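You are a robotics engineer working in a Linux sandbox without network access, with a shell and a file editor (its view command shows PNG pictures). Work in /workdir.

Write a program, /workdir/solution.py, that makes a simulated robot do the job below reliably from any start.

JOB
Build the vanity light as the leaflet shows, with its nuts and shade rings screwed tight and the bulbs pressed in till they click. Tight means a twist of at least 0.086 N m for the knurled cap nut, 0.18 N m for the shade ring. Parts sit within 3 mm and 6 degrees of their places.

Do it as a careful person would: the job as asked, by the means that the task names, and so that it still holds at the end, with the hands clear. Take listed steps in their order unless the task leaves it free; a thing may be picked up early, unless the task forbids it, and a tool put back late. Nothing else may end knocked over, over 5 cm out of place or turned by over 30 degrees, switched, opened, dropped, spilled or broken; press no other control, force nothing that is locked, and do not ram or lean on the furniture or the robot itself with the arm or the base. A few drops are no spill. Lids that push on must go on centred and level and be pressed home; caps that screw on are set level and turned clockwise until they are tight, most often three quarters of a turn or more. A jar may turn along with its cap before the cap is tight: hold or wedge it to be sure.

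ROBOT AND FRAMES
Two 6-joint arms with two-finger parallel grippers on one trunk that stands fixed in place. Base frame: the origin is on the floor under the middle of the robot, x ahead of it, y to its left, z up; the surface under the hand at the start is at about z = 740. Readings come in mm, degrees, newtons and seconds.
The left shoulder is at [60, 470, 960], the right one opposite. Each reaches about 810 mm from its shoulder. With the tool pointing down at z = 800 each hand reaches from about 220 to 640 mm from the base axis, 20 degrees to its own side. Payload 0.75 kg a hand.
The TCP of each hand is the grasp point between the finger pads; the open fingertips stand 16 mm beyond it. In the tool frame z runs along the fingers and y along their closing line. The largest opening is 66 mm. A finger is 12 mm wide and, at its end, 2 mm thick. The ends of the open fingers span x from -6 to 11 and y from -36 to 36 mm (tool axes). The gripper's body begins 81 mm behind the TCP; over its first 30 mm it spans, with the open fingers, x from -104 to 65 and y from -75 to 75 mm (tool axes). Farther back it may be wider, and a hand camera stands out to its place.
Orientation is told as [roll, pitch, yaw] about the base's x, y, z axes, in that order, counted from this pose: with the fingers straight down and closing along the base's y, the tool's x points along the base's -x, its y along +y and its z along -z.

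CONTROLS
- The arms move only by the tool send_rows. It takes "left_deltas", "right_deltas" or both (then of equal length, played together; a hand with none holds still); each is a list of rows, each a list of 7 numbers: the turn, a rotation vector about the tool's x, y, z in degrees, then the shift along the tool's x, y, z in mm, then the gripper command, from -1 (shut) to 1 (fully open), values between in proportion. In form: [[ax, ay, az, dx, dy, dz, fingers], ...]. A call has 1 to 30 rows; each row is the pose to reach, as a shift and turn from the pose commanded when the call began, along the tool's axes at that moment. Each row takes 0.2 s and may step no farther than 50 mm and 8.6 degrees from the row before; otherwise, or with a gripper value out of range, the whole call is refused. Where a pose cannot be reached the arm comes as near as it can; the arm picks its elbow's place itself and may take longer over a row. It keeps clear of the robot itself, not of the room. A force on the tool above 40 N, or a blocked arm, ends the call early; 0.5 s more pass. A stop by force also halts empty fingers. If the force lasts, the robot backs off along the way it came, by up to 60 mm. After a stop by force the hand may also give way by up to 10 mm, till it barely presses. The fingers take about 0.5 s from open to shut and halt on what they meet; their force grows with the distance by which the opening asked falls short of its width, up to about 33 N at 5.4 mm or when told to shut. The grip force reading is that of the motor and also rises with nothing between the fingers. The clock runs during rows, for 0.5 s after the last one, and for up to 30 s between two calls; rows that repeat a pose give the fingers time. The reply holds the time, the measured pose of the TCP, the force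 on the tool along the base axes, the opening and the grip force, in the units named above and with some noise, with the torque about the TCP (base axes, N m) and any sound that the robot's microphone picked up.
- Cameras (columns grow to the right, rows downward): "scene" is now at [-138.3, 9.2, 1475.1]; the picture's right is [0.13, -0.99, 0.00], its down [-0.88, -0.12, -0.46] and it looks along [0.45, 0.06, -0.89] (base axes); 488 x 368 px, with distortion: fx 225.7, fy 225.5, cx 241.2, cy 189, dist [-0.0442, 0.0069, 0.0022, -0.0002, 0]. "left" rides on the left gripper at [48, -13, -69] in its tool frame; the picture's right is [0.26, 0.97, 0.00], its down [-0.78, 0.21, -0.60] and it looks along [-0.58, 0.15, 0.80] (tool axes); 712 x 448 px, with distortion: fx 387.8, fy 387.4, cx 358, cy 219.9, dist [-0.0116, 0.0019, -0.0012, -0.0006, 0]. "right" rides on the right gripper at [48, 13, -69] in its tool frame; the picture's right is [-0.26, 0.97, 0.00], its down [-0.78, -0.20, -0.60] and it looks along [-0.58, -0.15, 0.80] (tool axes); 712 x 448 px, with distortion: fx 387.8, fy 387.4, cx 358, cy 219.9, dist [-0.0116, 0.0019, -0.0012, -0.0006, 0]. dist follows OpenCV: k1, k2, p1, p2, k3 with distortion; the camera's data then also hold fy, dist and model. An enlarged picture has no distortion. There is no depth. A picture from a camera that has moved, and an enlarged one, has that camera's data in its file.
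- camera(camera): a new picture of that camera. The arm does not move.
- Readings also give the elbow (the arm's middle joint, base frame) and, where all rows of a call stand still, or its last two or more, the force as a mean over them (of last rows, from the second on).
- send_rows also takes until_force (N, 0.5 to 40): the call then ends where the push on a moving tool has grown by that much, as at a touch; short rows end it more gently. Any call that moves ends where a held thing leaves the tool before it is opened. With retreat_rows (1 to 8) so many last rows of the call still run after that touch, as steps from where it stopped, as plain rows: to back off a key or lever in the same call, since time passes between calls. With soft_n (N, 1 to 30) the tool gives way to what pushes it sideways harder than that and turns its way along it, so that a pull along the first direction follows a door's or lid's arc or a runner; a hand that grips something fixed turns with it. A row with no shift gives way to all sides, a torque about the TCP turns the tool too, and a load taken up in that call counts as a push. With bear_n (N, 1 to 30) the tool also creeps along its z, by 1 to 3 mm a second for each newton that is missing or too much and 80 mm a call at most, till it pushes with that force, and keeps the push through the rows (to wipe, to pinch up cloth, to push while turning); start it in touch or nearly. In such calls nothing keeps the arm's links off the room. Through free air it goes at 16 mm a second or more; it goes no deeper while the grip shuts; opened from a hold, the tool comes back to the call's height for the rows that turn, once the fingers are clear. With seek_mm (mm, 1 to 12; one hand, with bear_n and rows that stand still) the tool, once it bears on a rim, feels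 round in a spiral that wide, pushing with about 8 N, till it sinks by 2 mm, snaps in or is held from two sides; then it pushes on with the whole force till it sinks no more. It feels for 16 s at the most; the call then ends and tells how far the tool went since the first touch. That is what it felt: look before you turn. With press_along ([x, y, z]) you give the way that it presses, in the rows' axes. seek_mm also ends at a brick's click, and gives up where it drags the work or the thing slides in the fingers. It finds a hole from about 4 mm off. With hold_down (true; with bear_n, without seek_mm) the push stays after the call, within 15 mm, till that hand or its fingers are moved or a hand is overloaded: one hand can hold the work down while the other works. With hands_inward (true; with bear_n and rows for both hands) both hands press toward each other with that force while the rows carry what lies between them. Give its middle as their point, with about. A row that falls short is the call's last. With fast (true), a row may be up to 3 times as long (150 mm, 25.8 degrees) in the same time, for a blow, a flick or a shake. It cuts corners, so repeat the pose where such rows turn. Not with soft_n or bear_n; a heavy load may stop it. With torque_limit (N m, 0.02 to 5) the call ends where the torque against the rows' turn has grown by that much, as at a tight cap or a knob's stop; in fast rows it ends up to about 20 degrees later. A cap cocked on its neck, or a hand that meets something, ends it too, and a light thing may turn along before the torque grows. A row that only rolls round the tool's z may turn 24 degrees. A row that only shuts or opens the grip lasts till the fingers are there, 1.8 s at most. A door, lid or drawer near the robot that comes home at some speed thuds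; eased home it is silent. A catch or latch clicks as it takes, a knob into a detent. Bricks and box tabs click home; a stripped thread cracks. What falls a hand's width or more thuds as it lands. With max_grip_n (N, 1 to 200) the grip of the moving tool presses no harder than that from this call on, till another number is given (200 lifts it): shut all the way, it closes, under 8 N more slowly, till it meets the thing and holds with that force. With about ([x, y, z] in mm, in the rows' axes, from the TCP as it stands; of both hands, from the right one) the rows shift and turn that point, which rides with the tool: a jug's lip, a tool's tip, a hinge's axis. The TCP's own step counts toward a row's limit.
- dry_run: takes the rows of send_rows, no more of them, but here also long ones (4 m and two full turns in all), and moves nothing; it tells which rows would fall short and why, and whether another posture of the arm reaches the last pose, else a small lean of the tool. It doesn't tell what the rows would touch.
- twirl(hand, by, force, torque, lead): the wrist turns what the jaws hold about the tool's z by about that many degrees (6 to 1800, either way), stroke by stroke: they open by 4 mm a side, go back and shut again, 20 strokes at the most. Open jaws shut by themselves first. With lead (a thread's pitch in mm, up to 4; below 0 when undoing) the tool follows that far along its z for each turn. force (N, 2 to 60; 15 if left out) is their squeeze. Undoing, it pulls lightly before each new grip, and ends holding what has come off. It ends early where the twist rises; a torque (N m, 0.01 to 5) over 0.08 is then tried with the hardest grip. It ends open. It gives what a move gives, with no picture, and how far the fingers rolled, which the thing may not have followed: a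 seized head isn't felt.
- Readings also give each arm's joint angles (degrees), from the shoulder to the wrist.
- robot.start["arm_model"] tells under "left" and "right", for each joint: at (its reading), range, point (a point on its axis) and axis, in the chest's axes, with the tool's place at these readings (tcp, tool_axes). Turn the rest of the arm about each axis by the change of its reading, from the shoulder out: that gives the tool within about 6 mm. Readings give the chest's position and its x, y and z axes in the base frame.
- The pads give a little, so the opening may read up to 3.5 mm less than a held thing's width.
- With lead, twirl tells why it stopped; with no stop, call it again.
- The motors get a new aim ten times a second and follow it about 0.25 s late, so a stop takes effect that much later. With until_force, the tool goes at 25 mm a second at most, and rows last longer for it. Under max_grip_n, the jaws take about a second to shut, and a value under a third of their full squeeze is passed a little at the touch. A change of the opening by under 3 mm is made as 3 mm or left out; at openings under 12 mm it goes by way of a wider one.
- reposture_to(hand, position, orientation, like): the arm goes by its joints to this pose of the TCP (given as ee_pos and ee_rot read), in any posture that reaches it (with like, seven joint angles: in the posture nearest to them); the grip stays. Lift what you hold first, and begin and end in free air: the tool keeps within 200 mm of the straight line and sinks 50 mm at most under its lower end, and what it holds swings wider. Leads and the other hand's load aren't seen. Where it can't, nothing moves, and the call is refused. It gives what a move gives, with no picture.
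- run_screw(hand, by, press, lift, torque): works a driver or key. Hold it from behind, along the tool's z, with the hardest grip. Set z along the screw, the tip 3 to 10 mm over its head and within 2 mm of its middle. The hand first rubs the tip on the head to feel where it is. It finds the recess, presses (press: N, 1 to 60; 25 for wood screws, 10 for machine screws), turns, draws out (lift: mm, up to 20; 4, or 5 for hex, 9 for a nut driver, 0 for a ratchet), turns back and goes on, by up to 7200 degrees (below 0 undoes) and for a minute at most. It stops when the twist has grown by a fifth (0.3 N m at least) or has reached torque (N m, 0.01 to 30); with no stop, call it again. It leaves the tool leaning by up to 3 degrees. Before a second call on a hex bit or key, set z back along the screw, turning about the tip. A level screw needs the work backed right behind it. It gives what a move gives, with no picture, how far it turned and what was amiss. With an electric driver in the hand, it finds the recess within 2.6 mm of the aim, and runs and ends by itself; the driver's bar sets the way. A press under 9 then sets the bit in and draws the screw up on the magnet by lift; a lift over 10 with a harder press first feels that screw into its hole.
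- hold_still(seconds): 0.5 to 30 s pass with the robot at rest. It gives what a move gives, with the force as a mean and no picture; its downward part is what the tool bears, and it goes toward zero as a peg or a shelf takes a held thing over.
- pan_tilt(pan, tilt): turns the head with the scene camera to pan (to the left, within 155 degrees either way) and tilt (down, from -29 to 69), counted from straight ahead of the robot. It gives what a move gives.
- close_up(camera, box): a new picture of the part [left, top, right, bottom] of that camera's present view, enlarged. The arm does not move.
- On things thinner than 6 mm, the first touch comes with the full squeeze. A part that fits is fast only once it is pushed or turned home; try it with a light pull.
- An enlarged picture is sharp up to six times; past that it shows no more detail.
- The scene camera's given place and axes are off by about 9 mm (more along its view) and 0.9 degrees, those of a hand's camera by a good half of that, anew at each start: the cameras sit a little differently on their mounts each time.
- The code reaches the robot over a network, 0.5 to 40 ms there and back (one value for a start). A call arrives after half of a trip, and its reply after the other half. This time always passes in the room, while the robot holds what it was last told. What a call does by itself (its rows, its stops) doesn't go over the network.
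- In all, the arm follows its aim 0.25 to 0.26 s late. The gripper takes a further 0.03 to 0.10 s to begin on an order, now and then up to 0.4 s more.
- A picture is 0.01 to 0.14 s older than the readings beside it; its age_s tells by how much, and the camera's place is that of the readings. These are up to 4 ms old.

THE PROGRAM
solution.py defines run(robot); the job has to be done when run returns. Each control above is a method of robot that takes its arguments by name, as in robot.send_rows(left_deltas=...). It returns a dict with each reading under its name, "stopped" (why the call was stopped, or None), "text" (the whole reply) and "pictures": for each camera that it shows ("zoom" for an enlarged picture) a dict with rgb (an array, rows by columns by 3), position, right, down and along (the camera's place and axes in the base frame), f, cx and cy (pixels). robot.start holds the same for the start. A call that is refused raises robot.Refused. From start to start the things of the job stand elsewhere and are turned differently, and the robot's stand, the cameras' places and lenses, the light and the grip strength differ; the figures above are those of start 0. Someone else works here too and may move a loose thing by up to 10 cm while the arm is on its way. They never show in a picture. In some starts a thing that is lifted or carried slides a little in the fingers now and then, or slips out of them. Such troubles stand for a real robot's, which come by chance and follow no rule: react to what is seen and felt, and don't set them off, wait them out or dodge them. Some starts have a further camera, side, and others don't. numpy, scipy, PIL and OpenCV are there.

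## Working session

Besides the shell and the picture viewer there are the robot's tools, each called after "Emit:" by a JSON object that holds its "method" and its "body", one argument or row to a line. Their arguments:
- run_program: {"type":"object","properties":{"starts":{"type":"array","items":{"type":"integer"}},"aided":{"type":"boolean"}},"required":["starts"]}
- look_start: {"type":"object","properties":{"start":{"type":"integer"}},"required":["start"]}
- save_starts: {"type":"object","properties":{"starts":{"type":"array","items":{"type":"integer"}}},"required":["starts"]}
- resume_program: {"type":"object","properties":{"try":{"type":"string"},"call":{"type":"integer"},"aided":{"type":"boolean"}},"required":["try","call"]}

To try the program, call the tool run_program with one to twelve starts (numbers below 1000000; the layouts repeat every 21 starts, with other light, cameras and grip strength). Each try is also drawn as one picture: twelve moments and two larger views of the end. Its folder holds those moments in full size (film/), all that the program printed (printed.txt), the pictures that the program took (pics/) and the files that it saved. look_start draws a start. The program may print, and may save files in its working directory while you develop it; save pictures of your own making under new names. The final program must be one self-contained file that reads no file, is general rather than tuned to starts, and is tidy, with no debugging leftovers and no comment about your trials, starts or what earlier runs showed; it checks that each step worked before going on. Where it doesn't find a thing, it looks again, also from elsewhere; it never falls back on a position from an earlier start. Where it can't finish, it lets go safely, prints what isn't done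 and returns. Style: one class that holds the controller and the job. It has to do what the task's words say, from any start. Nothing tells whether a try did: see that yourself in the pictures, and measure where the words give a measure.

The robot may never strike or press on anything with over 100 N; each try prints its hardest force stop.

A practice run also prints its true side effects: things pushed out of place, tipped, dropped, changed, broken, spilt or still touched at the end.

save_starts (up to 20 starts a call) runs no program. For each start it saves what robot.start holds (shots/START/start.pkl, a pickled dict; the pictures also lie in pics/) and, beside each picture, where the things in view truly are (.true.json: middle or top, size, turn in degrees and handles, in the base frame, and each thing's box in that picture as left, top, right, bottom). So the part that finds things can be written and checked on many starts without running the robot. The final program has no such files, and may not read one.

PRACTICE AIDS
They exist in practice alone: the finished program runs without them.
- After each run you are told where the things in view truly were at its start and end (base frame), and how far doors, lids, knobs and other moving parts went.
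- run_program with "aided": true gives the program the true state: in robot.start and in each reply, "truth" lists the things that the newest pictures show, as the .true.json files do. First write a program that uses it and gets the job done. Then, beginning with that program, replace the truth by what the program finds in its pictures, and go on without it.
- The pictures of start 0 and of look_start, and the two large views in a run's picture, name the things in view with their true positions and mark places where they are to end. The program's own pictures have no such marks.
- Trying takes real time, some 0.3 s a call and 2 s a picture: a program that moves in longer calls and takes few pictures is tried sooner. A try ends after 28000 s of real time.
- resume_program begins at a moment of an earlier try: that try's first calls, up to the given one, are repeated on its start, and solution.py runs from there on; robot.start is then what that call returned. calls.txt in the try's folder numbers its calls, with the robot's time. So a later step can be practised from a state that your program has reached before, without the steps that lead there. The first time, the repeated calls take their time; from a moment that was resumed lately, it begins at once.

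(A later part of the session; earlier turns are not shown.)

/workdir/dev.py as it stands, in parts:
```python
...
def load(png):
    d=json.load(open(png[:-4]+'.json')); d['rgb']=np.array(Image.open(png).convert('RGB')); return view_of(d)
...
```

Emit:
{"method": "run_program", "body": {
  "starts": [49,50,51,52,53,54,55,56],
  "aided": true
}}

```text
start 49: the program ran to its end; ended at 162 s after 144 calls; force stops 0; side effects: none; picture: runs/023_start49/film.png
truly, at the start (base frame, mm): lamp cover bar middle [327.0, 50.0, 760.0], turned -90.0 degrees; socket cup middle [330.0, -230.0, 758.0], turned 90.0 degrees; shade gasket middle [573.0, 255.0, 759.0], turned 90.0 degrees; frosted dish shade middle [370.0, 375.0, 766.0], turned 90.0 degrees; socket cup middle [340.0, -387.0, 758.0], turned 79.0 degrees; shade gasket middle [573.0, 175.0, 759.0], turned 90.0 degrees; frosted dish shade middle [540.0, 375.0, 766.0], turned 90.0 degrees; socket cup middle [420.0, -240.0, 758.0], turned 90.0 degrees; shade gasket middle [573.0, 95.0, 759.0], turned 90.0 degrees; frosted dish shade middle [562.0, -340.0, 766.0], turned -88.0 degrees; knurled cap nut middle [411.0, -304.0, 759.0], turned -1.0 degrees; knurled cap nut middle [261.0, -344.0, 750.0], turned -121.0 degrees; shade ring middle [545.0, -214.0, 759.0], turned 46.0 degrees; push-in bulb middle [272.0, 483.0, 763.0], turned -178.0 degrees; shade ring middle [584.0, -98.0, 759.0], turned 59.0 degrees; push-in bulb middle [696.0, 400.0, 759.0], turned -172.0 degrees
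truly, at the end (base frame, mm): lamp cover bar middle [327.0, 50.0, 760.0], turned -90.0 degrees; socket cup middle [330.0, -230.0, 758.0], turned 90.0 degrees; shade gasket middle [442.0, 191.0, 785.0], turned -93.0 degrees; frosted dish shade middle [369.0, 376.0, 766.0], turned 90.0 degrees; socket cup middle [340.0, -387.0, 758.0], turned 79.0 degrees; shade gasket middle [444.0, 50.0, 785.0], turned 92.0 degrees; frosted dish shade middle [540.0, 375.0, 766.0], turned 90.0 degrees; socket cup middle [420.0, -240.0, 758.0], turned 90.0 degrees; shade gasket middle [444.0, -89.0, 785.0], turned -142.0 degrees; frosted dish shade middle [562.0, -340.0, 766.0], turned -88.0 degrees; knurled cap nut middle [411.0, -304.0, 759.0], turned -1.0 degrees; knurled cap nut middle [261.0, -344.0, 750.0], turned -121.0 degrees; shade ring middle [545.0, -214.0, 759.0], turned 46.0 degrees; push-in bulb middle [272.0, 483.0, 763.0], turned -177.0 degrees; shade ring middle [584.0, -98.0, 759.0], turned 59.0 degrees; push-in bulb middle [696.0, 400.0, 759.0], turned -172.0 degrees

start 50: the program ran to its end; ended at 154 s after 147 calls; force stops 0; side effects: none; picture: runs/023_start50/film.png
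truly, at the start (base frame, mm): lamp cover bar middle [327.0, 150.0, 760.0], turned -90.0 degrees; socket cup middle [323.0, -367.0, 749.0], turned -35.0 degrees; shade gasket middle [573.0, 355.0, 759.0], turned 90.0 degrees; frosted dish shade middle [370.0, 475.0, 766.0], turned 90.0 degrees; socket cup middle [315.0, -255.0, 758.0], turned 156.0 degrees; shade gasket middle [573.0, 275.0, 759.0], turned 90.0 degrees; frosted dish shade middle [540.0, 475.0, 766.0], turned 90.0 degrees; socket cup middle [420.0, -140.0, 758.0], turned 90.0 degrees; shade gasket middle [573.0, 195.0, 759.0], turned 90.0 degrees; frosted dish shade middle [612.0, -242.0, 766.0], turned 147.0 degrees; knurled cap nut middle [456.0, -191.0, 759.0], turned 139.0 degrees; knurled cap nut middle [382.0, -272.0, 759.0], turned 21.0 degrees; shade ring middle [685.0, -106.0, 750.0], turned -152.0 degrees; push-in bulb middle [531.0, 663.0, 759.0], turned -13.0 degrees; shade ring middle [606.0, 34.0, 759.0], turned -116.0 degrees; push-in bulb middle [693.0, 506.0, 759.0], turned -124.0 degrees
truly, at the end (base frame, mm): lamp cover bar middle [327.0, 150.0, 760.0], turned -90.0 degrees; socket cup middle [323.0, -367.0, 749.0], turned -35.0 degrees; shade gasket middle [443.0, 151.0, 785.0], turned 37.0 degrees; frosted dish shade middle [354.0, 453.0, 766.0], turned 95.0 degrees; socket cup middle [315.0, -255.0, 758.0], turned 156.0 degrees; shade gasket middle [442.0, 290.0, 785.0], turned 9.0 degrees; frosted dish shade middle [540.0, 475.0, 766.0], turned 90.0 degrees; socket cup middle [420.0, -140.0, 758.0], turned 90.0 degrees; shade gasket middle [443.0, 9.0, 785.0], turned -31.0 degrees; frosted dish shade middle [612.0, -242.0, 766.0], turned 147.0 degrees; knurled cap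 nut middle [456.0, -191.0, 759.0], turned 139.0 degrees; knurled cap nut middle [382.0, -272.0, 759.0], turned 21.0 degrees; shade ring middle [685.0, -106.0, 750.0], turned -152.0 degrees; push-in bulb middle [531.0, 663.0, 759.0], turned -13.0 degrees; shade ring middle [606.0, 34.0, 759.0], turned -116.0 degrees; push-in bulb middle [693.0, 506.0, 759.0], turned -124.0 degrees

start 51: the program ran to its end; ended at 208 s after 186 calls; force stops 0; side effects: vl gasket2 is still touched; picture: runs/023_start51/film.png
truly, at the start (base frame, mm): lamp cover bar middle [377.0, 200.0, 760.0], turned -90.0 degrees; socket cup middle [363.0, -67.0, 758.0], turned 157.0 degrees; shade gasket middle [623.0, 405.0, 759.0], turned 90.0 degrees; frosted dish shade middle [420.0, 525.0, 766.0], turned 90.0 degrees; socket cup middle [327.0, -166.0, 756.0], turned -136.0 degrees; shade gasket middle [623.0, 325.0, 759.0], turned 90.0 degrees; frosted dish shade middle [590.0, 525.0, 766.0], turned 90.0 degrees; socket cup middle [457.0, -166.0, 758.0], turned -103.0 degrees; shade gasket middle [623.0, 245.0, 759.0], turned 90.0 degrees; frosted dish shade middle [670.0, -115.0, 766.0], turned 166.0 degrees; knurled cap nut middle [542.0, -162.0, 759.0], turned -10.0 degrees; knurled cap nut middle [440.0, -71.0, 759.0], turned -129.0 degrees; shade ring middle [549.0, -86.0, 759.0], turned -148.0 degrees; push-in bulb middle [661.0, 695.0, 763.0], turned 36.0 degrees; shade ring middle [604.0, 150.0, 759.0], turned 3.0 degrees; push-in bulb middle [330.0, 682.0, 765.0], turned 153.0 degrees
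truly, at the end (base frame, mm): lamp cover bar middle [374.0, 200.0, 760.0], turned -90.0 degrees; socket cup middle [361.0, -67.0, 758.0], turned 158.0 degrees; shade gasket middle [490.0, 201.0, 785.0], turned 25.0 degrees; frosted dish shade middle [415.0, 526.0, 766.0], turned 90.0 degrees; socket cup middle [326.0, -166.0, 756.0], turned -136.0 degrees; shade gasket middle [488.0, 341.0, 785.0], turned 127.0 degrees; frosted dish shade middle [585.0, 527.0, 766.0], turned 90.0 degrees; socket cup middle [456.0, -165.0, 758.0], turned -103.0 degrees; shade gasket middle [640.0, 287.0, 787.0], turned 165.0 degrees; frosted dish shade middle [669.0, -113.0, 766.0], turned 166.0 degrees; knurled cap nut middle [541.0, -161.0, 759.0], turned -10.0 degrees; knurled cap nut middle [438.0, -70.0, 759.0], turned -129.0 degrees; shade ring middle [548.0, -84.0, 759.0], turned -147.0 degrees; push-in bulb middle [648.0, 699.0, 762.0], turned 165.0 degrees; shade ring middle [601.0, 152.0, 759.0], turned 3.0 degrees; push-in bulb middle [194.0, 910.0, 19.0], turned -47.0 degrees

start 52: the program ran to its end; ended at 148 s after 146 calls; force stops 0; side effects: none; picture: runs/023_start52/film.png
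truly, at the start (base frame, mm): lamp cover bar middle [327.0, 250.0, 760.0], turned -90.0 degrees; socket cup middle [506.0, -91.0, 758.0], turned 38.0 degrees; shade gasket middle [573.0, 455.0, 759.0], turned 90.0 degrees; frosted dish shade middle [314.0, 754.0, 762.0], turned 47.0 degrees; socket cup middle [347.0, -142.0, 758.0], turned 74.0 degrees; shade gasket middle [573.0, 375.0, 759.0], turned 90.0 degrees; frosted dish shade middle [540.0, 575.0, 766.0], turned 90.0 degrees; socket cup middle [420.0, -40.0, 758.0], turned 90.0 degrees; shade gasket middle [573.0, 295.0, 759.0], turned 90.0 degrees; frosted dish shade middle [629.0, -87.0, 765.0], turned -172.0 degrees; knurled cap nut middle [436.0, -103.0, 759.0], turned 146.0 degrees; knurled cap nut middle [431.0, -311.0, 750.0], turned -120.0 degrees; shade ring middle [572.0, 109.0, 759.0], turned 91.0 degrees; push-in bulb middle [269.0, 514.0, 763.0], turned -58.0 degrees; shade ring middle [633.0, 174.0, 757.0], turned 4.0 degrees; push-in bulb middle [696.0, 576.0, 759.0], turned 106.0 degrees
truly, at the end (base frame, mm): lamp cover bar middle [327.0, 250.0, 760.0], turned -90.0 degrees; socket cup middle [506.0, -91.0, 758.0], turned 38.0 degrees; shade gasket middle [443.0, 389.0, 785.0], turned 69.0 degrees; frosted dish shade middle [314.0, 754.0, 762.0], turned 47.0 degrees; socket cup middle [347.0, -142.0, 758.0], turned 74.0 degrees; shade gasket middle [443.0, 249.0, 785.0], turned 62.0 degrees; frosted dish shade middle [540.0, 575.0, 766.0], turned 90.0 degrees; socket cup middle [420.0, -40.0, 758.0], turned 90.0 degrees; shade gasket middle [444.0, 109.0, 785.0], turned 64.0 degrees; frosted dish shade middle [629.0, -87.0, 765.0], turned -172.0 degrees; knurled cap nut middle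 [431.0, -311.0, 750.0], turned -120.0 degrees; shade ring middle [572.0, 109.0, 759.0], turned 91.0 degrees; push-in bulb middle [269.0, 514.0, 763.0], turned -57.0 degrees; shade ring middle [633.0, 174.0, 757.0], turned 3.0 degrees; push-in bulb middle [696.0, 576.0, 759.0], turned 106.0 degrees; shade ring middle [349.0, -4.0, 759.0], turned 134.0 degrees

start 53: the program ran to its end; ended at 156 s after 150 calls; force stops 0; side effects: none; picture: runs/023_start53/film.png
truly, at the start (base frame, mm): lamp cover bar middle [327.0, 350.0, 760.0], turned -90.0 degrees; socket cup middle [349.0, -36.0, 758.0], turned 57.0 degrees; shade gasket middle [573.0, 555.0, 759.0], turned 90.0 degrees; frosted dish shade middle [370.0, 675.0, 766.0], turned 90.0 degrees; socket cup middle [363.0, -138.0, 754.0], turned 60.0 degrees; shade gasket middle [573.0, 475.0, 759.0], turned 90.0 degrees; frosted dish shade middle [540.0, 675.0, 766.0], turned 90.0 degrees; socket cup middle [420.0, 60.0, 758.0], turned 90.0 degrees; shade gasket middle [573.0, 395.0, 759.0], turned 90.0 degrees; frosted dish shade middle [642.0, 2.0, 763.0], turned 101.0 degrees; knurled cap nut middle [451.0, 9.0, 759.0], turned 25.0 degrees; knurled cap nut middle [324.0, 99.0, 759.0], turned -65.0 degrees; shade ring middle [573.0, 305.0, 759.0], turned 90.0 degrees; push-in bulb middle [489.0, 796.0, 772.0], turned 63.0 degrees; shade ring middle [607.0, 213.0, 759.0], turned 24.0 degrees; push-in bulb middle [302.0, 796.0, 768.0], turned 169.0 degrees
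truly, at the end (base frame, mm): lamp cover bar middle [325.0, 350.0, 760.0], turned -90.0 degrees; socket cup middle [349.0, -36.0, 758.0], turned 57.0 degrees; shade gasket middle [442.0, 210.0, 785.0], turned 64.0 degrees; frosted dish shade middle [367.0, 675.0, 766.0], turned 90.0 degrees; socket cup middle [363.0, -138.0, 754.0], turned 60.0 degrees; shade gasket middle [441.0, 351.0, 785.0], turned 89.0 degrees; frosted dish shade middle [537.0, 676.0, 766.0], turned 90.0 degrees; socket cup middle [419.0, 61.0, 758.0], turned 90.0 degrees; shade gasket middle [440.0, 490.0, 785.0], turned 117.0 degrees; frosted dish shade middle [641.0, 3.0, 763.0], turned 101.0 degrees; knurled cap nut middle [450.0, 10.0, 759.0], turned 26.0 degrees; knurled cap nut middle [323.0, 99.0, 759.0], turned -65.0 degrees; shade ring middle [571.0, 306.0, 759.0], turned 90.0 degrees; push-in bulb middle [323.0, 854.0, 759.0], turned -115.0 degrees; shade ring middle [606.0, 214.0, 759.0], turned 24.0 degrees; push-in bulb middle [299.0, 796.0, 768.0], turned 170.0 degrees

start 54: the program ran to its end; ended at 132 s after 123 calls; force stops 0; side effects: none; picture: runs/023_start54/film.png
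truly, at the start (base frame, mm): lamp cover bar middle [327.0, 150.0, 760.0], turned -90.0 degrees; socket cup middle [622.0, -81.0, 758.0], turned 175.0 degrees; shade gasket middle [573.0, 355.0, 759.0], turned 90.0 degrees; frosted dish shade middle [326.0, 470.0, 766.0], turned -177.0 degrees; socket cup middle [280.0, -300.0, 757.0], turned 82.0 degrees; shade gasket middle [573.0, 275.0, 759.0], turned 90.0 degrees; frosted dish shade middle [540.0, 475.0, 766.0], turned 90.0 degrees; socket cup middle [404.0, -150.0, 758.0], turned -99.0 degrees; shade gasket middle [573.0, 195.0, 759.0], turned 90.0 degrees; frosted dish shade middle [545.0, -185.0, 766.0], turned 90.0 degrees; knurled cap nut middle [456.0, -226.0, 759.0], turned 142.0 degrees; knurled cap nut middle [375.0, -238.0, 759.0], turned -86.0 degrees; shade ring middle [573.0, 105.0, 759.0], turned 90.0 degrees; push-in bulb middle [418.0, 655.0, 759.0], turned -142.0 degrees; shade ring middle [538.0, 1.0, 759.0], turned 95.0 degrees; push-in bulb middle [723.0, 495.0, 759.0], turned 76.0 degrees
truly, at the end (base frame, mm): lamp cover bar middle [327.0, 150.0, 760.0], turned -90.0 degrees; socket cup middle [622.0, -81.0, 758.0], turned 175.0 degrees; shade gasket middle [442.0, 150.0, 785.0], turned 71.0 degrees; frosted dish shade middle [326.0, 470.0, 766.0], turned -178.0 degrees; socket cup middle [280.0, -300.0, 757.0], turned 82.0 degrees; shade gasket middle [444.0, 290.0, 785.0], turned 80.0 degrees; frosted dish shade middle [540.0, 475.0, 766.0], turned 90.0 degrees; socket cup middle [404.0, -150.0, 758.0], turned -99.0 degrees; shade gasket middle [443.0, 10.0, 785.0], turned 60.0 degrees; frosted dish shade middle [545.0, -185.0, 766.0], turned 90.0 degrees; knurled cap nut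 middle [456.0, -226.0, 759.0], turned 142.0 degrees; knurled cap nut middle [375.0, -238.0, 759.0], turned -86.0 degrees; shade ring middle [573.0, 105.0, 759.0], turned 90.0 degrees; push-in bulb middle [418.0, 655.0, 759.0], turned -142.0 degrees; shade ring middle [538.0, 1.0, 759.0], turned 95.0 degrees; push-in bulb middle [723.0, 495.0, 759.0], turned 76.0 degrees

start 55: the program ran to its end; ended at 192 s after 167 calls; force stops 1, the hardest at 40 N; side effects: none; picture: runs/023_start55/film.png
truly, at the start (base frame, mm): lamp cover bar middle [327.0, 250.0, 760.0], turned -90.0 degrees; socket cup middle [366.0, -201.0, 758.0], turned -97.0 degrees; shade gasket middle [573.0, 455.0, 759.0], turned 90.0 degrees; frosted dish shade middle [382.0, 572.0, 766.0], turned -21.0 degrees; socket cup middle [277.0, -122.0, 756.0], turned -145.0 degrees; shade gasket middle [573.0, 375.0, 759.0], turned 90.0 degrees; frosted dish shade middle [540.0, 575.0, 766.0], turned 90.0 degrees; socket cup middle [395.0, -50.0, 758.0], turned 101.0 degrees; shade gasket middle [573.0, 295.0, 759.0], turned 90.0 degrees; frosted dish shade middle [595.0, -125.0, 766.0], turned -165.0 degrees; knurled cap nut middle [470.0, -101.0, 759.0], turned 80.0 degrees; knurled cap nut middle [305.0, -213.0, 759.0], turned -139.0 degrees; shade ring middle [573.0, 205.0, 759.0], turned 90.0 degrees; push-in bulb middle [327.0, 716.0, 771.0], turned -18.0 degrees; shade ring middle [636.0, 117.0, 756.0], turned -80.0 degrees; push-in bulb middle [593.0, 676.0, 768.0], turned -97.0 degrees
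truly, at the end (base frame, mm): lamp cover bar middle [327.0, 250.0, 760.0], turned -90.0 degrees; socket cup middle [366.0, -201.0, 758.0], turned -97.0 degrees; shade gasket middle [441.0, 67.0, 785.0], turned -2.0 degrees; frosted dish shade middle [382.0, 572.0, 766.0], turned -21.0 degrees; socket cup middle [277.0, -122.0, 756.0], turned -146.0 degrees; shade gasket middle [573.0, 375.0, 759.0], turned 90.0 degrees; frosted dish shade middle [540.0, 575.0, 766.0], turned 90.0 degrees; socket cup middle [395.0, -50.0, 758.0], turned 101.0 degrees; shade gasket middle [443.0, 122.0, 817.0], turned 8.0 degrees; frosted dish shade middle [595.0, -125.0, 766.0], turned -165.0 degrees; knurled cap nut middle [470.0, -101.0, 759.0], turned 80.0 degrees; knurled cap nut middle [305.0, -213.0, 759.0], turned -139.0 degrees; shade ring middle [573.0, 205.0, 759.0], turned 90.0 degrees; push-in bulb middle [327.0, 716.0, 771.0], turned -10.0 degrees; shade ring middle [637.0, 117.0, 756.0], turned -80.0 degrees; shade ring middle [545.0, 131.0, 759.0], turned -48.0 degrees

start 56: the program ran to its end; ended at 130 s after 123 calls; force stops 0; side effects: none; picture: runs/023_start56/film.png
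truly, at the start (base frame, mm): lamp cover bar middle [336.0, 241.0, 760.0], turned -86.0 degrees; socket cup middle [291.0, -24.0, 758.0], turned 50.0 degrees; shade gasket middle [573.0, 455.0, 759.0], turned 90.0 degrees; frosted dish shade middle [574.0, 754.0, 762.0], turned -81.0 degrees; socket cup middle [370.0, -177.0, 758.0], turned -170.0 degrees; shade gasket middle [573.0, 375.0, 759.0], turned 90.0 degrees; frosted dish shade middle [510.0, 598.0, 766.0], turned 84.0 degrees; socket cup middle [406.0, -36.0, 758.0], turned -20.0 degrees; shade gasket middle [573.0, 295.0, 759.0], turned 90.0 degrees; frosted dish shade middle [597.0, -81.0, 766.0], turned -79.0 degrees; knurled cap nut middle [486.0, -74.0, 759.0], turned -100.0 degrees; knurled cap nut middle [316.0, -196.0, 759.0], turned 5.0 degrees; shade ring middle [612.0, 225.0, 759.0], turned 141.0 degrees; push-in bulb middle [320.0, 734.0, 763.0], turned 100.0 degrees; shade ring middle [564.0, 154.0, 759.0], turned 179.0 degrees; push-in bulb middle [453.0, 771.0, 759.0], turned 25.0 degrees
truly, at the end (base frame, mm): lamp cover bar middle [336.0, 241.0, 760.0], turned -86.0 degrees; socket cup middle [291.0, -24.0, 758.0], turned 50.0 degrees; shade gasket middle [443.0, 110.0, 785.0], turned 65.0 degrees; frosted dish shade middle [574.0, 754.0, 762.0], turned -81.0 degrees; socket cup middle [370.0, -177.0, 758.0], turned -170.0 degrees; shade gasket middle [442.0, 250.0, 785.0], turned 84.0 degrees; frosted dish shade middle [510.0, 598.0, 766.0], turned 84.0 degrees; socket cup middle [406.0, -36.0, 758.0], turned -20.0 degrees; shade gasket middle [443.0, 390.0, 785.0], turned 129.0 degrees; frosted dish shade middle [597.0, -81.0, 766.0], turned -79.0 degrees; knurled cap nut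 middle [486.0, -74.0, 759.0], turned -100.0 degrees; knurled cap nut middle [316.0, -196.0, 759.0], turned 5.0 degrees; shade ring middle [612.0, 225.0, 759.0], turned 141.0 degrees; push-in bulb middle [320.0, 735.0, 763.0], turned 95.0 degrees; shade ring middle [564.0, 154.0, 759.0], turned 179.0 degrees; push-in bulb middle [453.0, 771.0, 759.0], turned 25.0 degrees
```

```bash
cd /workdir && python3 gs.py 023
```

```text
== 023_start49
33 L10 (g48.3 h1.2)g48.3 tips57.4 z59 t2> 48/62/t2 STOP 24/84/t3 PUT
47 L0 (g8.5 h0.9) s0.75 at[5,-21,15] 8/27/t17 tips79.8 T[-2.1,-2.2,76.3] 8/26/t18 D[0.2,0.3,75.8] 20/85/t0 19/85/t0 20/85/t0 seat s0.78 h36 true 785t0
63 L20 (g49.6 h0.9)g49.6 tips56.3 z60 t3> 50/61/t3 42/65/t1 24/86/t1 PUT
76 L0 (g7.8 h1.3) s0.75 at[5,-20,15] 8/27/t18 tips79.6 T[-2.6,1.4,76.0] 8/26/t18 D[0.2,-0.8,75.4] 19/26/t18 20/85/t0 20/85/t0 seat s0.79 h37 true 785t0
92 L42 (g48.6 h-1.0)g48.6 tips55.6 z60 t2> 49/62/t2 24/87/t2 PUT
104 L28 (g7.8 h1.2) s0.74 at[1,20,18] 8/26/t21 8/25/t21 tips81.6 T[-0.9,-1.7,75.2] 8/25/t22 D[-0.2,-1.6,75.1] 20/23/t28 20/23/t28 20/23/t28 seat s0.81 h74 true 823t28 PUSH52.9 seat s0.82 h49 true 800t16 PUSH47.7 seat s0.85 h36 true 785t0
END [([442, 191, 785], 0), ([444, 50, 785], 0), ([444, -89, 785], 0)] 
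== 023_start50
33 L1 (g49.4 h0.3)g49.4 tips56.6 z60 t4> 49/61/t4 49/61/t4 24/65/t0 24/89/t0 PUT
47 L0 (g7.5 h0.9) s0.80 at[5,-20,14] 8/29/t10 tips81.9 T[-1.1,-1.7,81.3] 8/29/t10 D[-0.7,-1.2,81.3] 20/23/t28 20/23/t28 20/23/t28 seat s0.79 h75 true 823t28 PUSH47.9 seat s0.74 h38 true 785t0
71 L10 (g49.5 h0.7)g49.5 tips56.5 z60 t3> 50/63/t3 STOP LOST 0/62/t14
85 L31 (g48.3 h-0.5)g48.3 tips58.8 z62 t14> 43/65/t14 24/86/t14 PUT
98 L0 (g8.4 h0.5) s0.80 at[5,-21,14] 8/30/t10 tips81.3 T[-1.1,-1.0,80.0] 8/29/t11 D[0.4,-0.3,78.9] 20/85/t0 20/85/t0 20/85/t0 seat s0.85 h37 true 785t0
114 L10 (g48.2 h-1.6)g48.2 tips53.9 z60 t4> 48/61/t4 48/63/t4 24/84/t1 PUT
128 L20 (g6.9 h2.8) s0.68 at[10,-21,16] 7/28/t10 tips81.2 T[-2.9,0.8,78.1] 7/25/t12 D[-0.1,1.5,75.3] 19/25/t11 20/85/t0 20/85/t0 seat s0.94 h37 true 785t0
END [([443, 151, 785], 0), ([442, 290, 785], 0), ([443, 9, 785], 0)] 
== 023_start51
33 L10 (g48.3 h3.4)g48.3 tips58.2 z59 t0> 48/61/t0 STOP LOST 0/59/t0
45 L10 (g48.3 h1.4)g48.3 tips56.0 z60 t2> 48/60/t2 48/62/t2 STOP LOST 0/62/t8
58 L33 (g48.3 h-0.7)g48.3 tips58.0 z62 t8> 48/64/t9 24/85/t9 PUT
72 L0 (g8.4 h0.2) s0.75 at[5,21,16] 8/27/t18 tips79.8 T[1.1,3.7,75.6] 8/27/t19 D[-0.7,-0.1,75.7] 20/85/t0 19/85/t0 20/85/t0 seat s0.85 h36 true 785t0
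90 L10 (g49.4 h-1.0)g49.4 tips54.8 z60 t2> 49/63/t2 STOP 24/82/t2 PUT
104 L0 (g8.4 h0.7) s0.79 at[5,21,14] 8/28/t18 tips79.9 T[1.0,2.8,77.3] 8/28/t19 D[0.0,0.3,76.8] 20/27/t19 20/85/t0 20/85/t0 seat s0.85 h36 true 785t0
122 L20 (g49.7 h-0.2)g49.7 tips55.6 z60 t3> 50/61/t3 30/65/t0 30/65/t2 63/59/t0 63/59/t0 H:does not come up 
135 L42 (g49.7 h0.9)g49.7 tips57.5 z60 t3> 50/61/t3 50/63/t4 24/84/t2 STOP LOST
151 L32 (g0.0 h1.4) H: missed the gasket
159 L31  LOST H:is not where it wa
177 L37 (g23.5 h0.6)g23.5 tips54.5 z56 t11> 24/56/t11 24/61/t11 24/87/t11
END [([490, 201, 785], 0), ([488, 341, 785], 0), ([640, 287, 787], 11)] 
== 023_start52
33 L1 (g30.6 h5.9)g30.6 tips59.6 z59 t0> 31/59/t0 31/59/t0 STOP 0/59/t0 LOST 0/59/t0
51 L1 (g49.5 h-1.6)g49.5 tips52.2 z60 t3> 50/61/t3 24/83/t1 PUT
66 L0 (g7.9 h0.6) s0.85 at[4,-21,14] 8/29/t11 tips81.7 T[-1.9,-1.6,80.1] 8/29/t11 D[0.3,-0.0,80.2] 20/85/t0 20/85/t0 20/85/t0 seat s0.80 h36 true 785t0
84 L1 (g48.2 h0.3)g48.2 tips55.3 z60 t3> 48/62/t3 24/85/t1 PUT
97 L0 (g7.9 h0.7) s0.83 at[4,-20,15] 8/30/t11 tips81.1 T[-0.8,-1.7,80.0] 8/29/t11 D[0.8,0.7,79.3] 20/85/t0 20/85/t0 20/85/t0 seat s0.84 h37 true 785t0
118 L10 (g48.4 h0.9)g48.4 tips56.5 z60 t2> 48/60/t2 48/63/t2 24/86/t0 PUT
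131 L10 (g7.7 h1.0) s0.85 at[5,-20,16] 8/28/t10 tips81.0 T[-1.9,0.5,79.0] 8/28/t11 D[-1.1,0.8,78.5] 19/85/t0 20/85/t0 20/85/t0 seat s0.89 h38 true 785t0
END [([443, 389, 785], 0), ([443, 249, 785], 0), ([444, 109, 785], 0)] 
== 023_start53
33 L0 (g49.5 h-1.5)g49.5 tips52.2 z60 t2> 50/61/t2 50/61/t2 24/82/t8 PUT
49 L0 (g7.8 h1.1) s0.72 at[4,20,16] 8/27/t18 8/27/t18 tips80.3 T[1.1,3.2,76.2] 8/26/t19 D[-0.2,-0.6,76.2] 19/85/t0 20/85/t0 20/85/t0 seat s0.82 h37 true 785t0
64 L1 (g49.5 h1.5)g49.5 tips55.7 z61 t6> 50/63/t6 STOP LOST 0/61/t7
79 L1 (g48.4 h-0.4)g48.4 tips53.9 z59 t0> 48/60/t0 48/62/t0 24/84/t1 PUT
92 L0 (g7.8 h1.2) s0.72 at[4,20,16] 7/27/t18 7/27/t18 tips79.9 T[0.1,4.0,75.7] 7/26/t19 D[-0.1,-0.8,75.3] 19/26/t18 20/85/t0 20/85/t0 seat s0.80 h36 true 785t0
107 L3 (g49.9 h-2.8)g49.9 tips53.7 z62 t6> 50/63/t5 48/64/t5 36/66/t5 63/62/t10 63/62/t8 H:does not come up 
120 L10 (g49.5 h-1.3)g49.5 tips55.6 z62 t8> 50/62/t8 43/64/t7 24/86/t7 PUT
135 L0 (g8.2 h1.0) s0.73 at[5,20,15] 8/27/t18 8/27/t18 tips80.0 T[-0.7,3.1,76.2] 8/27/t19 D[0.3,0.2,76.1] 20/26/t20 20/85/t0 20/85/t0 seat s0.88 h36 true 785t0
END [([442, 210, 785], 0), ([441, 351, 785], 0), ([440, 490, 785], 0)] 
== 023_start54
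30 L0 (g49.6 h-0.3)g49.6 tips55.5 z59 t0> 50/59/t0 50/62/t0 24/83/t0 PUT
45 L0 (g8.1 h1.3) s0.70 at[5,20,16] 8/29/t10 tips81.8 T[1.4,2.3,79.2] 8/28/t11 D[-0.8,-0.3,78.1] 20/85/t0 20/85/t0 20/85/t0 seat s0.87 h36 true 785t0
62 L10 (g49.6 h-0.6)g49.6 tips55.7 z60 t3> 50/64/t3 24/86/t3 PUT
74 L0 (g8.0 h1.1) s0.77 at[5,-21,14] 8/31/t10 tips81.9 T[-1.2,-3.0,80.9] 8/31/t11 D[-0.4,1.2,80.0] 20/85/t0 20/85/t0 20/85/t0 seat s0.92 h36 true 785t0
92 L10 (g49.6 h-1.1)g49.6 tips55.3 z61 t5> 50/61/t5 50/64/t5 24/85/t3 PUT
107 L20 (g7.8 h0.8) s0.73 at[2,21,15] 8/30/t12 tips81.1 T[-1.5,-0.5,81.3] 8/29/t13 D[0.9,-0.6,80.6] 20/85/t0 20/85/t0 20/85/t0 seat s0.91 h37 true 785t0
END [([442, 150, 785], 0), ([444, 290, 785], 0), ([443, 10, 785], 0)] 
== 023_start55
30 L1 (g48.3 h0.7)g48.3 tips54.0 z60 t2> 48/61/t2 STOP LOST 0/61/t8
48 L10 (g50.0 h1.1)g50.0 tips56.4 z62 t8> 50/64/t8 24/88/t1 PUT STOP
62 L0 (g7.7 h2.5) s0.77 at[4,-20,15] 8/27/t16 7/27/t16 tips82.1 T[0.1,-0.5,78.2] 7/27/t15 D[0.2,-0.7,77.9] 19/27/t15 18/27/t14 20/23/t46 seat s0.56 h75 true 823t46 PUSH47.3 seat s0.37 h70 true 808t90 H:is not seen on its seat s0.36 h43 true 808t90 LOST H:is not seen on its H:s not found 
133 L1 (g49.7 h-1.1)g49.7 tips56.8 z60 t3> 50/61/t3 50/61/t3 24/81/t10 PUT
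146 L0 (g8.0 h2.3) s0.79 at[5,-21,12] 8/30/t13 8/31/t11 tips81.3 T[-1.6,-3.2,79.1] 8/31/t11 D[-0.3,-2.2,79.0] 20/30/t17 20/24/t35 20/08/t90 seat s0.58 h71 true 824t35 PUSH51.6
END [([441, 67, 785], 180), ([573, 375, 759], 0), ([443, 122, 817], 72)] 
== 023_start56
33 L0 (g49.6 h-0.8)g49.6 tips53.8 z59 t1> 50/60/t1 50/63/t1 24/86/t1 PUT
47 L0 (g8.2 h0.4) s0.79 at[5,20,15] 8/32/t10 tips82.9 T[1.0,2.0,81.3] 8/30/t11 D[-0.9,-0.0,80.2] 20/85/t0 20/85/t0 20/85/t0 seat s0.84 h37 true 785t0
64 L0 (g47.9 h-0.3)g47.9 tips54.9 z60 t3> 48/60/t3 48/61/t3 24/83/t0 PUT
78 L0 (g8.5 h0.2) H:slid in the finger s0.72 at[5,20,15] 8/31/t10 tips81.2 T[0.9,1.8,80.2] 8/30/t11 D[-1.7,0.2,79.2] 19/85/t0 19/85/t0 19/85/t0 seat s0.79 h37 true 785t0
95 L0 (g49.6 h-1.3)g49.6 tips54.0 z60 t2> 50/61/t2 24/84/t1 PUT
107 L0 (g8.2 h0.3) s0.75 at[5,20,15] 8/31/t11 tips83.0 T[0.1,1.7,81.1] 8/31/t12 D[-0.3,-0.9,81.1] 20/85/t0 20/85/t0 20/85/t0 seat s0.83 h37 true 785t0
END [([443, 110, 785], 0), ([442, 250, 785], 0), ([443, 390, 785], 0)] 
```

```bash
cd /workdir && cat > an71.py <<'E'
import pickle,glob,re,numpy as np,sys
from scipy.spatial.transform import Rotation
np.set_printoptions(precision=1,suppress=True,linewidth=200)
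DOWN=np.diag([-1,1,-1.])
for d in sorted(glob.glob('runs/%s_start*'%sys.argv[1])):
    st,log=pickle.load(open(d+'/log.pkl','rb'))
    notes=open(d+'/notes.txt').read().split('\n')
    for i,l in enumerate(notes):
        m=re.match(r'\[(\d+) \S+\]\s+TR gripped',l)
        if not m: continue
        n=int(m.group(1)); r=log[n-1][2]; arm='left'
        if r['left_ee_pos'][2]>800: continue
        R=Rotation.from_euler('xyz',r[arm+'_ee_rot'],degrees=True).as_matrix()@DOWN
        p=np.array(r[arm+'_ee_pos'])+R@[4,0,16]
        x=R[:,0]*[1,1,0]; x/=np.linalg.norm(x); y=R[:,1]
        def g(k):
            L=[t for t in log[k][2].get('truth',[]) if 'gasket' in t['name']]
            return min(L,key=lambda t:np.linalg.norm(np.array(t['centre'])[:2]-p[:2])) if L else None
        t0=g(n-2); out=[]
        for k in range(n-1,min(n+6,len(log))):
            r=log[k][2]; t=g(k)
            if log[k][0] not in('send_rows','hold_still'): break
            Rk=Rotation.from_euler('xyz',r[arm+'_ee_rot'],degrees=True).as_matrix()@DOWN
            h=np.array(r[arm+'_ee_pos'])+Rk@[4,0,16]-p; c=np.array(t['centre'])-t0['centre']
            out.append('h(%.0f %.0f %.0f)r(%.0f %.0f %.0f t%d)g%.0f%s'%(h@x,h@y,h[2],c@x,c@y,c[2],t['tilt'],r[arm+'_finger_gap'],'S' if r['stopped'] else ''))
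            if h[2]>15 or r[arm+'_finger_gap']<5: break
        print(d[-2:],n,l.split('tips')[1][2:6],' '.join(out).replace('-0 ','0 ').replace('-0)','0)'))
E
python3 an71.py 023; grep -h STOPPED runs/023_start5[01]/notes.txt | head -3 | cut -c1-250
```

```text
49 38 57.4 h(0 0 0)r(-2 -1 0 t2)g48 h(0 0 3)r(-2 0 3 t2)g48 h(-1 2 25)r(-1 1 25 t3)g24S
49 68 56.3 h(0 0 0)r(-1 0 1 t3)g50 h(0 0 1)r(-1 0 2 t3)g50 h(0 -1 5)r(0 0 6 t1)g42 h(0 -2 31)r(0 -1 27 t1)g24
49 97 55.6 h(0 0 0)r(-1 0 1 t2)g49 h(0 -1 2)r(0 -1 3 t2)g49 h(0 -4 30)r(-5 -3 28 t2)g24
50 38 56.6 h(0 0 0)r(0 -1 1 t4)g49 h(1 0 1)r(1 -1 2 t4)g49 h(1 0 1)r(1 -1 2 t4)g49 h(-1 -2 9)r(-2 -2 6 t0)g24 h(-1 -3 33)r(-2 -4 30 t0)g24
50 78 56.5 h(0 0 0)r(0 -1 1 t3)g50 h(-1 0 3)r(-1 -1 4 t3)g50 h(1 -2 28)r(-3 -4 3 t14)g0S
50 91 58.8 h(0 0 0)r(1 0 0 t14)g48 h(0 -1 3)r(1 0 3 t14)g43 h(-1 2 28)r(0 2 24 t14)g24
50 120 53.9 h(0 0 0)r(-1 0 1 t4)g48 h(1 0 1)r(0 1 2 t4)g48 h(0 0 3)r(0 1 4 t4)g48 h(1 -3 30)r(0 -1 25 t1)g24
51 38 58.2 h(0 0 0)r(-1 -1 0 t0)g48 h(1 0 2)r(-1 -1 2 t0)g48 h(1 1 25)r(-1 0 0 t0)g0S
51 50 56.0 h(0 0 0)r(0 -1 1 t2)g48 h(2 -1 0)r(2 -2 1 t2)g48 h(0 0 3)r(0 -1 3 t2)g48 h(0 2 28)r(1 -3 3 t10)g0S
51 65 58.0 h(0 0 0)r(0 -1 0 t8)g48 h(-1 0 2)r(-1 -1 2 t9)g48 h(-1 -1 28)r(0 -2 23 t9)g24
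51 95 54.8 h(0 0 0)r(0 -1 1 t2)g49 h(-1 0 3)r(0 -1 4 t2)g49 h(0 0 26)r(-1 -2 23 t2)g24S
51 130 55.6 h(0 0 0)r(-1 0 1 t3)g50 h(2 0 1)r(1 0 2 t3)g50 h(-1 0 6)r(-1 0 6 t0)g30 h(4 1 7)r(3 1 6 t2)g30 h(-2 0 36)r(3 1 0 t0)g63
51 140 57.5 h(0 0 0)r(-1 0 1 t3)g50 h(0 0 1)r(0 0 2 t3)g50 h(0 0 3)r(0 1 4 t4)g50 h(2 -1 28)r(-3 -1 25 t2)g24
51 183 54.5 h(0 0 0)r(1 -7 -1 t11)g24 h(0 0 1)r(1 -7 -1 t11)g24 h(0 -1 5)r(1 -8 4 t11)g24 h(0 0 31)r(1 -7 30 t11)g24
52 40 59.6 h(0 0 0)r(0 0 0 t0)g31 h(0 0 0)r(0 0 0 t0)g31 h(0 0 0)r(0 0 0 t0)g31 h(-3 0 9)r(0 0 0 t0)g0S
52 59 52.2 h(0 0 0)r(0 0 1 t3)g50 h(1 0 2)r(1 1 2 t3)g50 h(0 -1 28)r(-1 0 24 t1)g24
52 90 55.3 h(0 0 0)r(0 -1 1 t3)g48 h(-1 0 2)r(-1 -1 3 t3)g48 h(-2 -1 29)r(-1 -2 26 t1)g24
52 123 56.5 h(0 0 0)r(0 0 1 t2)g48 h(1 0 0)r(1 0 1 t2)g48 h(0 -1 3)r(0 -1 4 t2)g48 h(-2 -1 30)r(-3 -1 27 t0)g24
53 41 52.2 h(0 0 0)r(0 1 1 t2)g50 h(1 0 1)r(1 1 2 t2)g50 h(1 0 2)r(1 1 2 t2)g50 h(0 2 28)r(-2 4 23 t8)g24
53 70 55.7 h(0 0 0)r(1 -1 2 t6)g50 h(-1 0 2)r(0 -1 4 t6)g50 h(-2 0 26)r(2 -1 3 t8)g0S
53 84 53.9 h(0 0 0)r(0 0 0 t0)g48 h(1 0 1)r(1 0 1 t0)g48 h(0 0 4)r(0 0 3 t0)g48 h(1 0 30)r(1 -1 25 t1)g24
53 115 53.7 h(0 0 0)r(-1 0 1 t6)g50 h(1 0 1)r(1 0 2 t5)g50 h(1 0 3)r(0 0 3 t5)g48 h(3 0 6)r(2 0 5 t5)g36 h(0 0 29)r(2 0 1 t10)g63
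53 127 55.6 h(0 0 0)r(-1 0 0 t8)g50 h(1 1 1)r(0 1 0 t8)g50 h(0 0 4)r(-1 1 2 t7)g43 h(-1 3 31)r(0 3 24 t7)g24
54 37 55.5 h(0 0 0)r(0 0 0 t0)g50 h(1 0 0)r(1 1 0 t0)g50 h(-1 0 3)r(-1 1 3 t0)g50 h(-1 1 28)r(0 1 24 t0)g24
54 67 55.7 h(0 0 0)r(0 1 1 t3)g50 h(0 -1 4)r(-1 1 5 t3)g50 h(-1 0 29)r(0 0 27 t3)g24
54 99 55.3 h(0 0 0)r(1 -1 2 t5)g50 h(-1 1 0)r(-1 0 2 t5)g50 h(0 0 3)r(1 -1 5 t5)g50 h(0 -2 28)r(0 -3 26 t3)g24
55 37 54.0 h(0 0 0)r(0 0 1 t2)g48 h(1 0 2)r(1 0 2 t2)g48 h(1 -3 27)r(2 0 3 t8)g0S
55 55 56.4 h(0 0 0)r(-1 0 1 t8)g50 h(0 1 3)r(-1 1 3 t8)g50 h(-1 0 28)r(1 1 27 t1)g24
55 138 56.8 h(0 0 0)r(0 0 1 t3)g50 h(1 0 1)r(1 1 2 t3)g50 h(2 0 2)r(1 1 2 t3)g50 h(1 -2 27)r(0 -1 22 t10)g24
56 39 53.8 h(0 0 0)r(0 0 0 t1)g50 h(1 0 1)r(1 0 1 t1)g50 h(0 1 4)r(0 1 4 t1)g50 h(1 2 30)r(0 2 27 t1)g24
56 70 54.9 h(0 0 0)r(0 -1 1 t3)g48 h(1 0 0)r(1 -1 1 t3)g48 h(1 0 2)r(1 -1 2 t3)g48 h(1 2 27)r(1 0 24 t0)g24
56 100 54.0 h(0 0 0)r(1 1 1 t2)g50 h(0 0 2)r(1 0 2 t2)g50 h(-1 1 28)r(1 0 25 t1)g24
[80 86.9] STOPPED send_rows stopped in row 3 (left hand): the held thing left the tool; the commanded pose is now the measured one
[40 45.3] STOPPED send_rows stopped in row 3 (left hand): the held thing left the tool; the commanded pose is now the measured one
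[53 59.8] STOPPED send_rows stopped in row 3 (left hand): the held thing left the tool; the commanded pose is now the measured one
```

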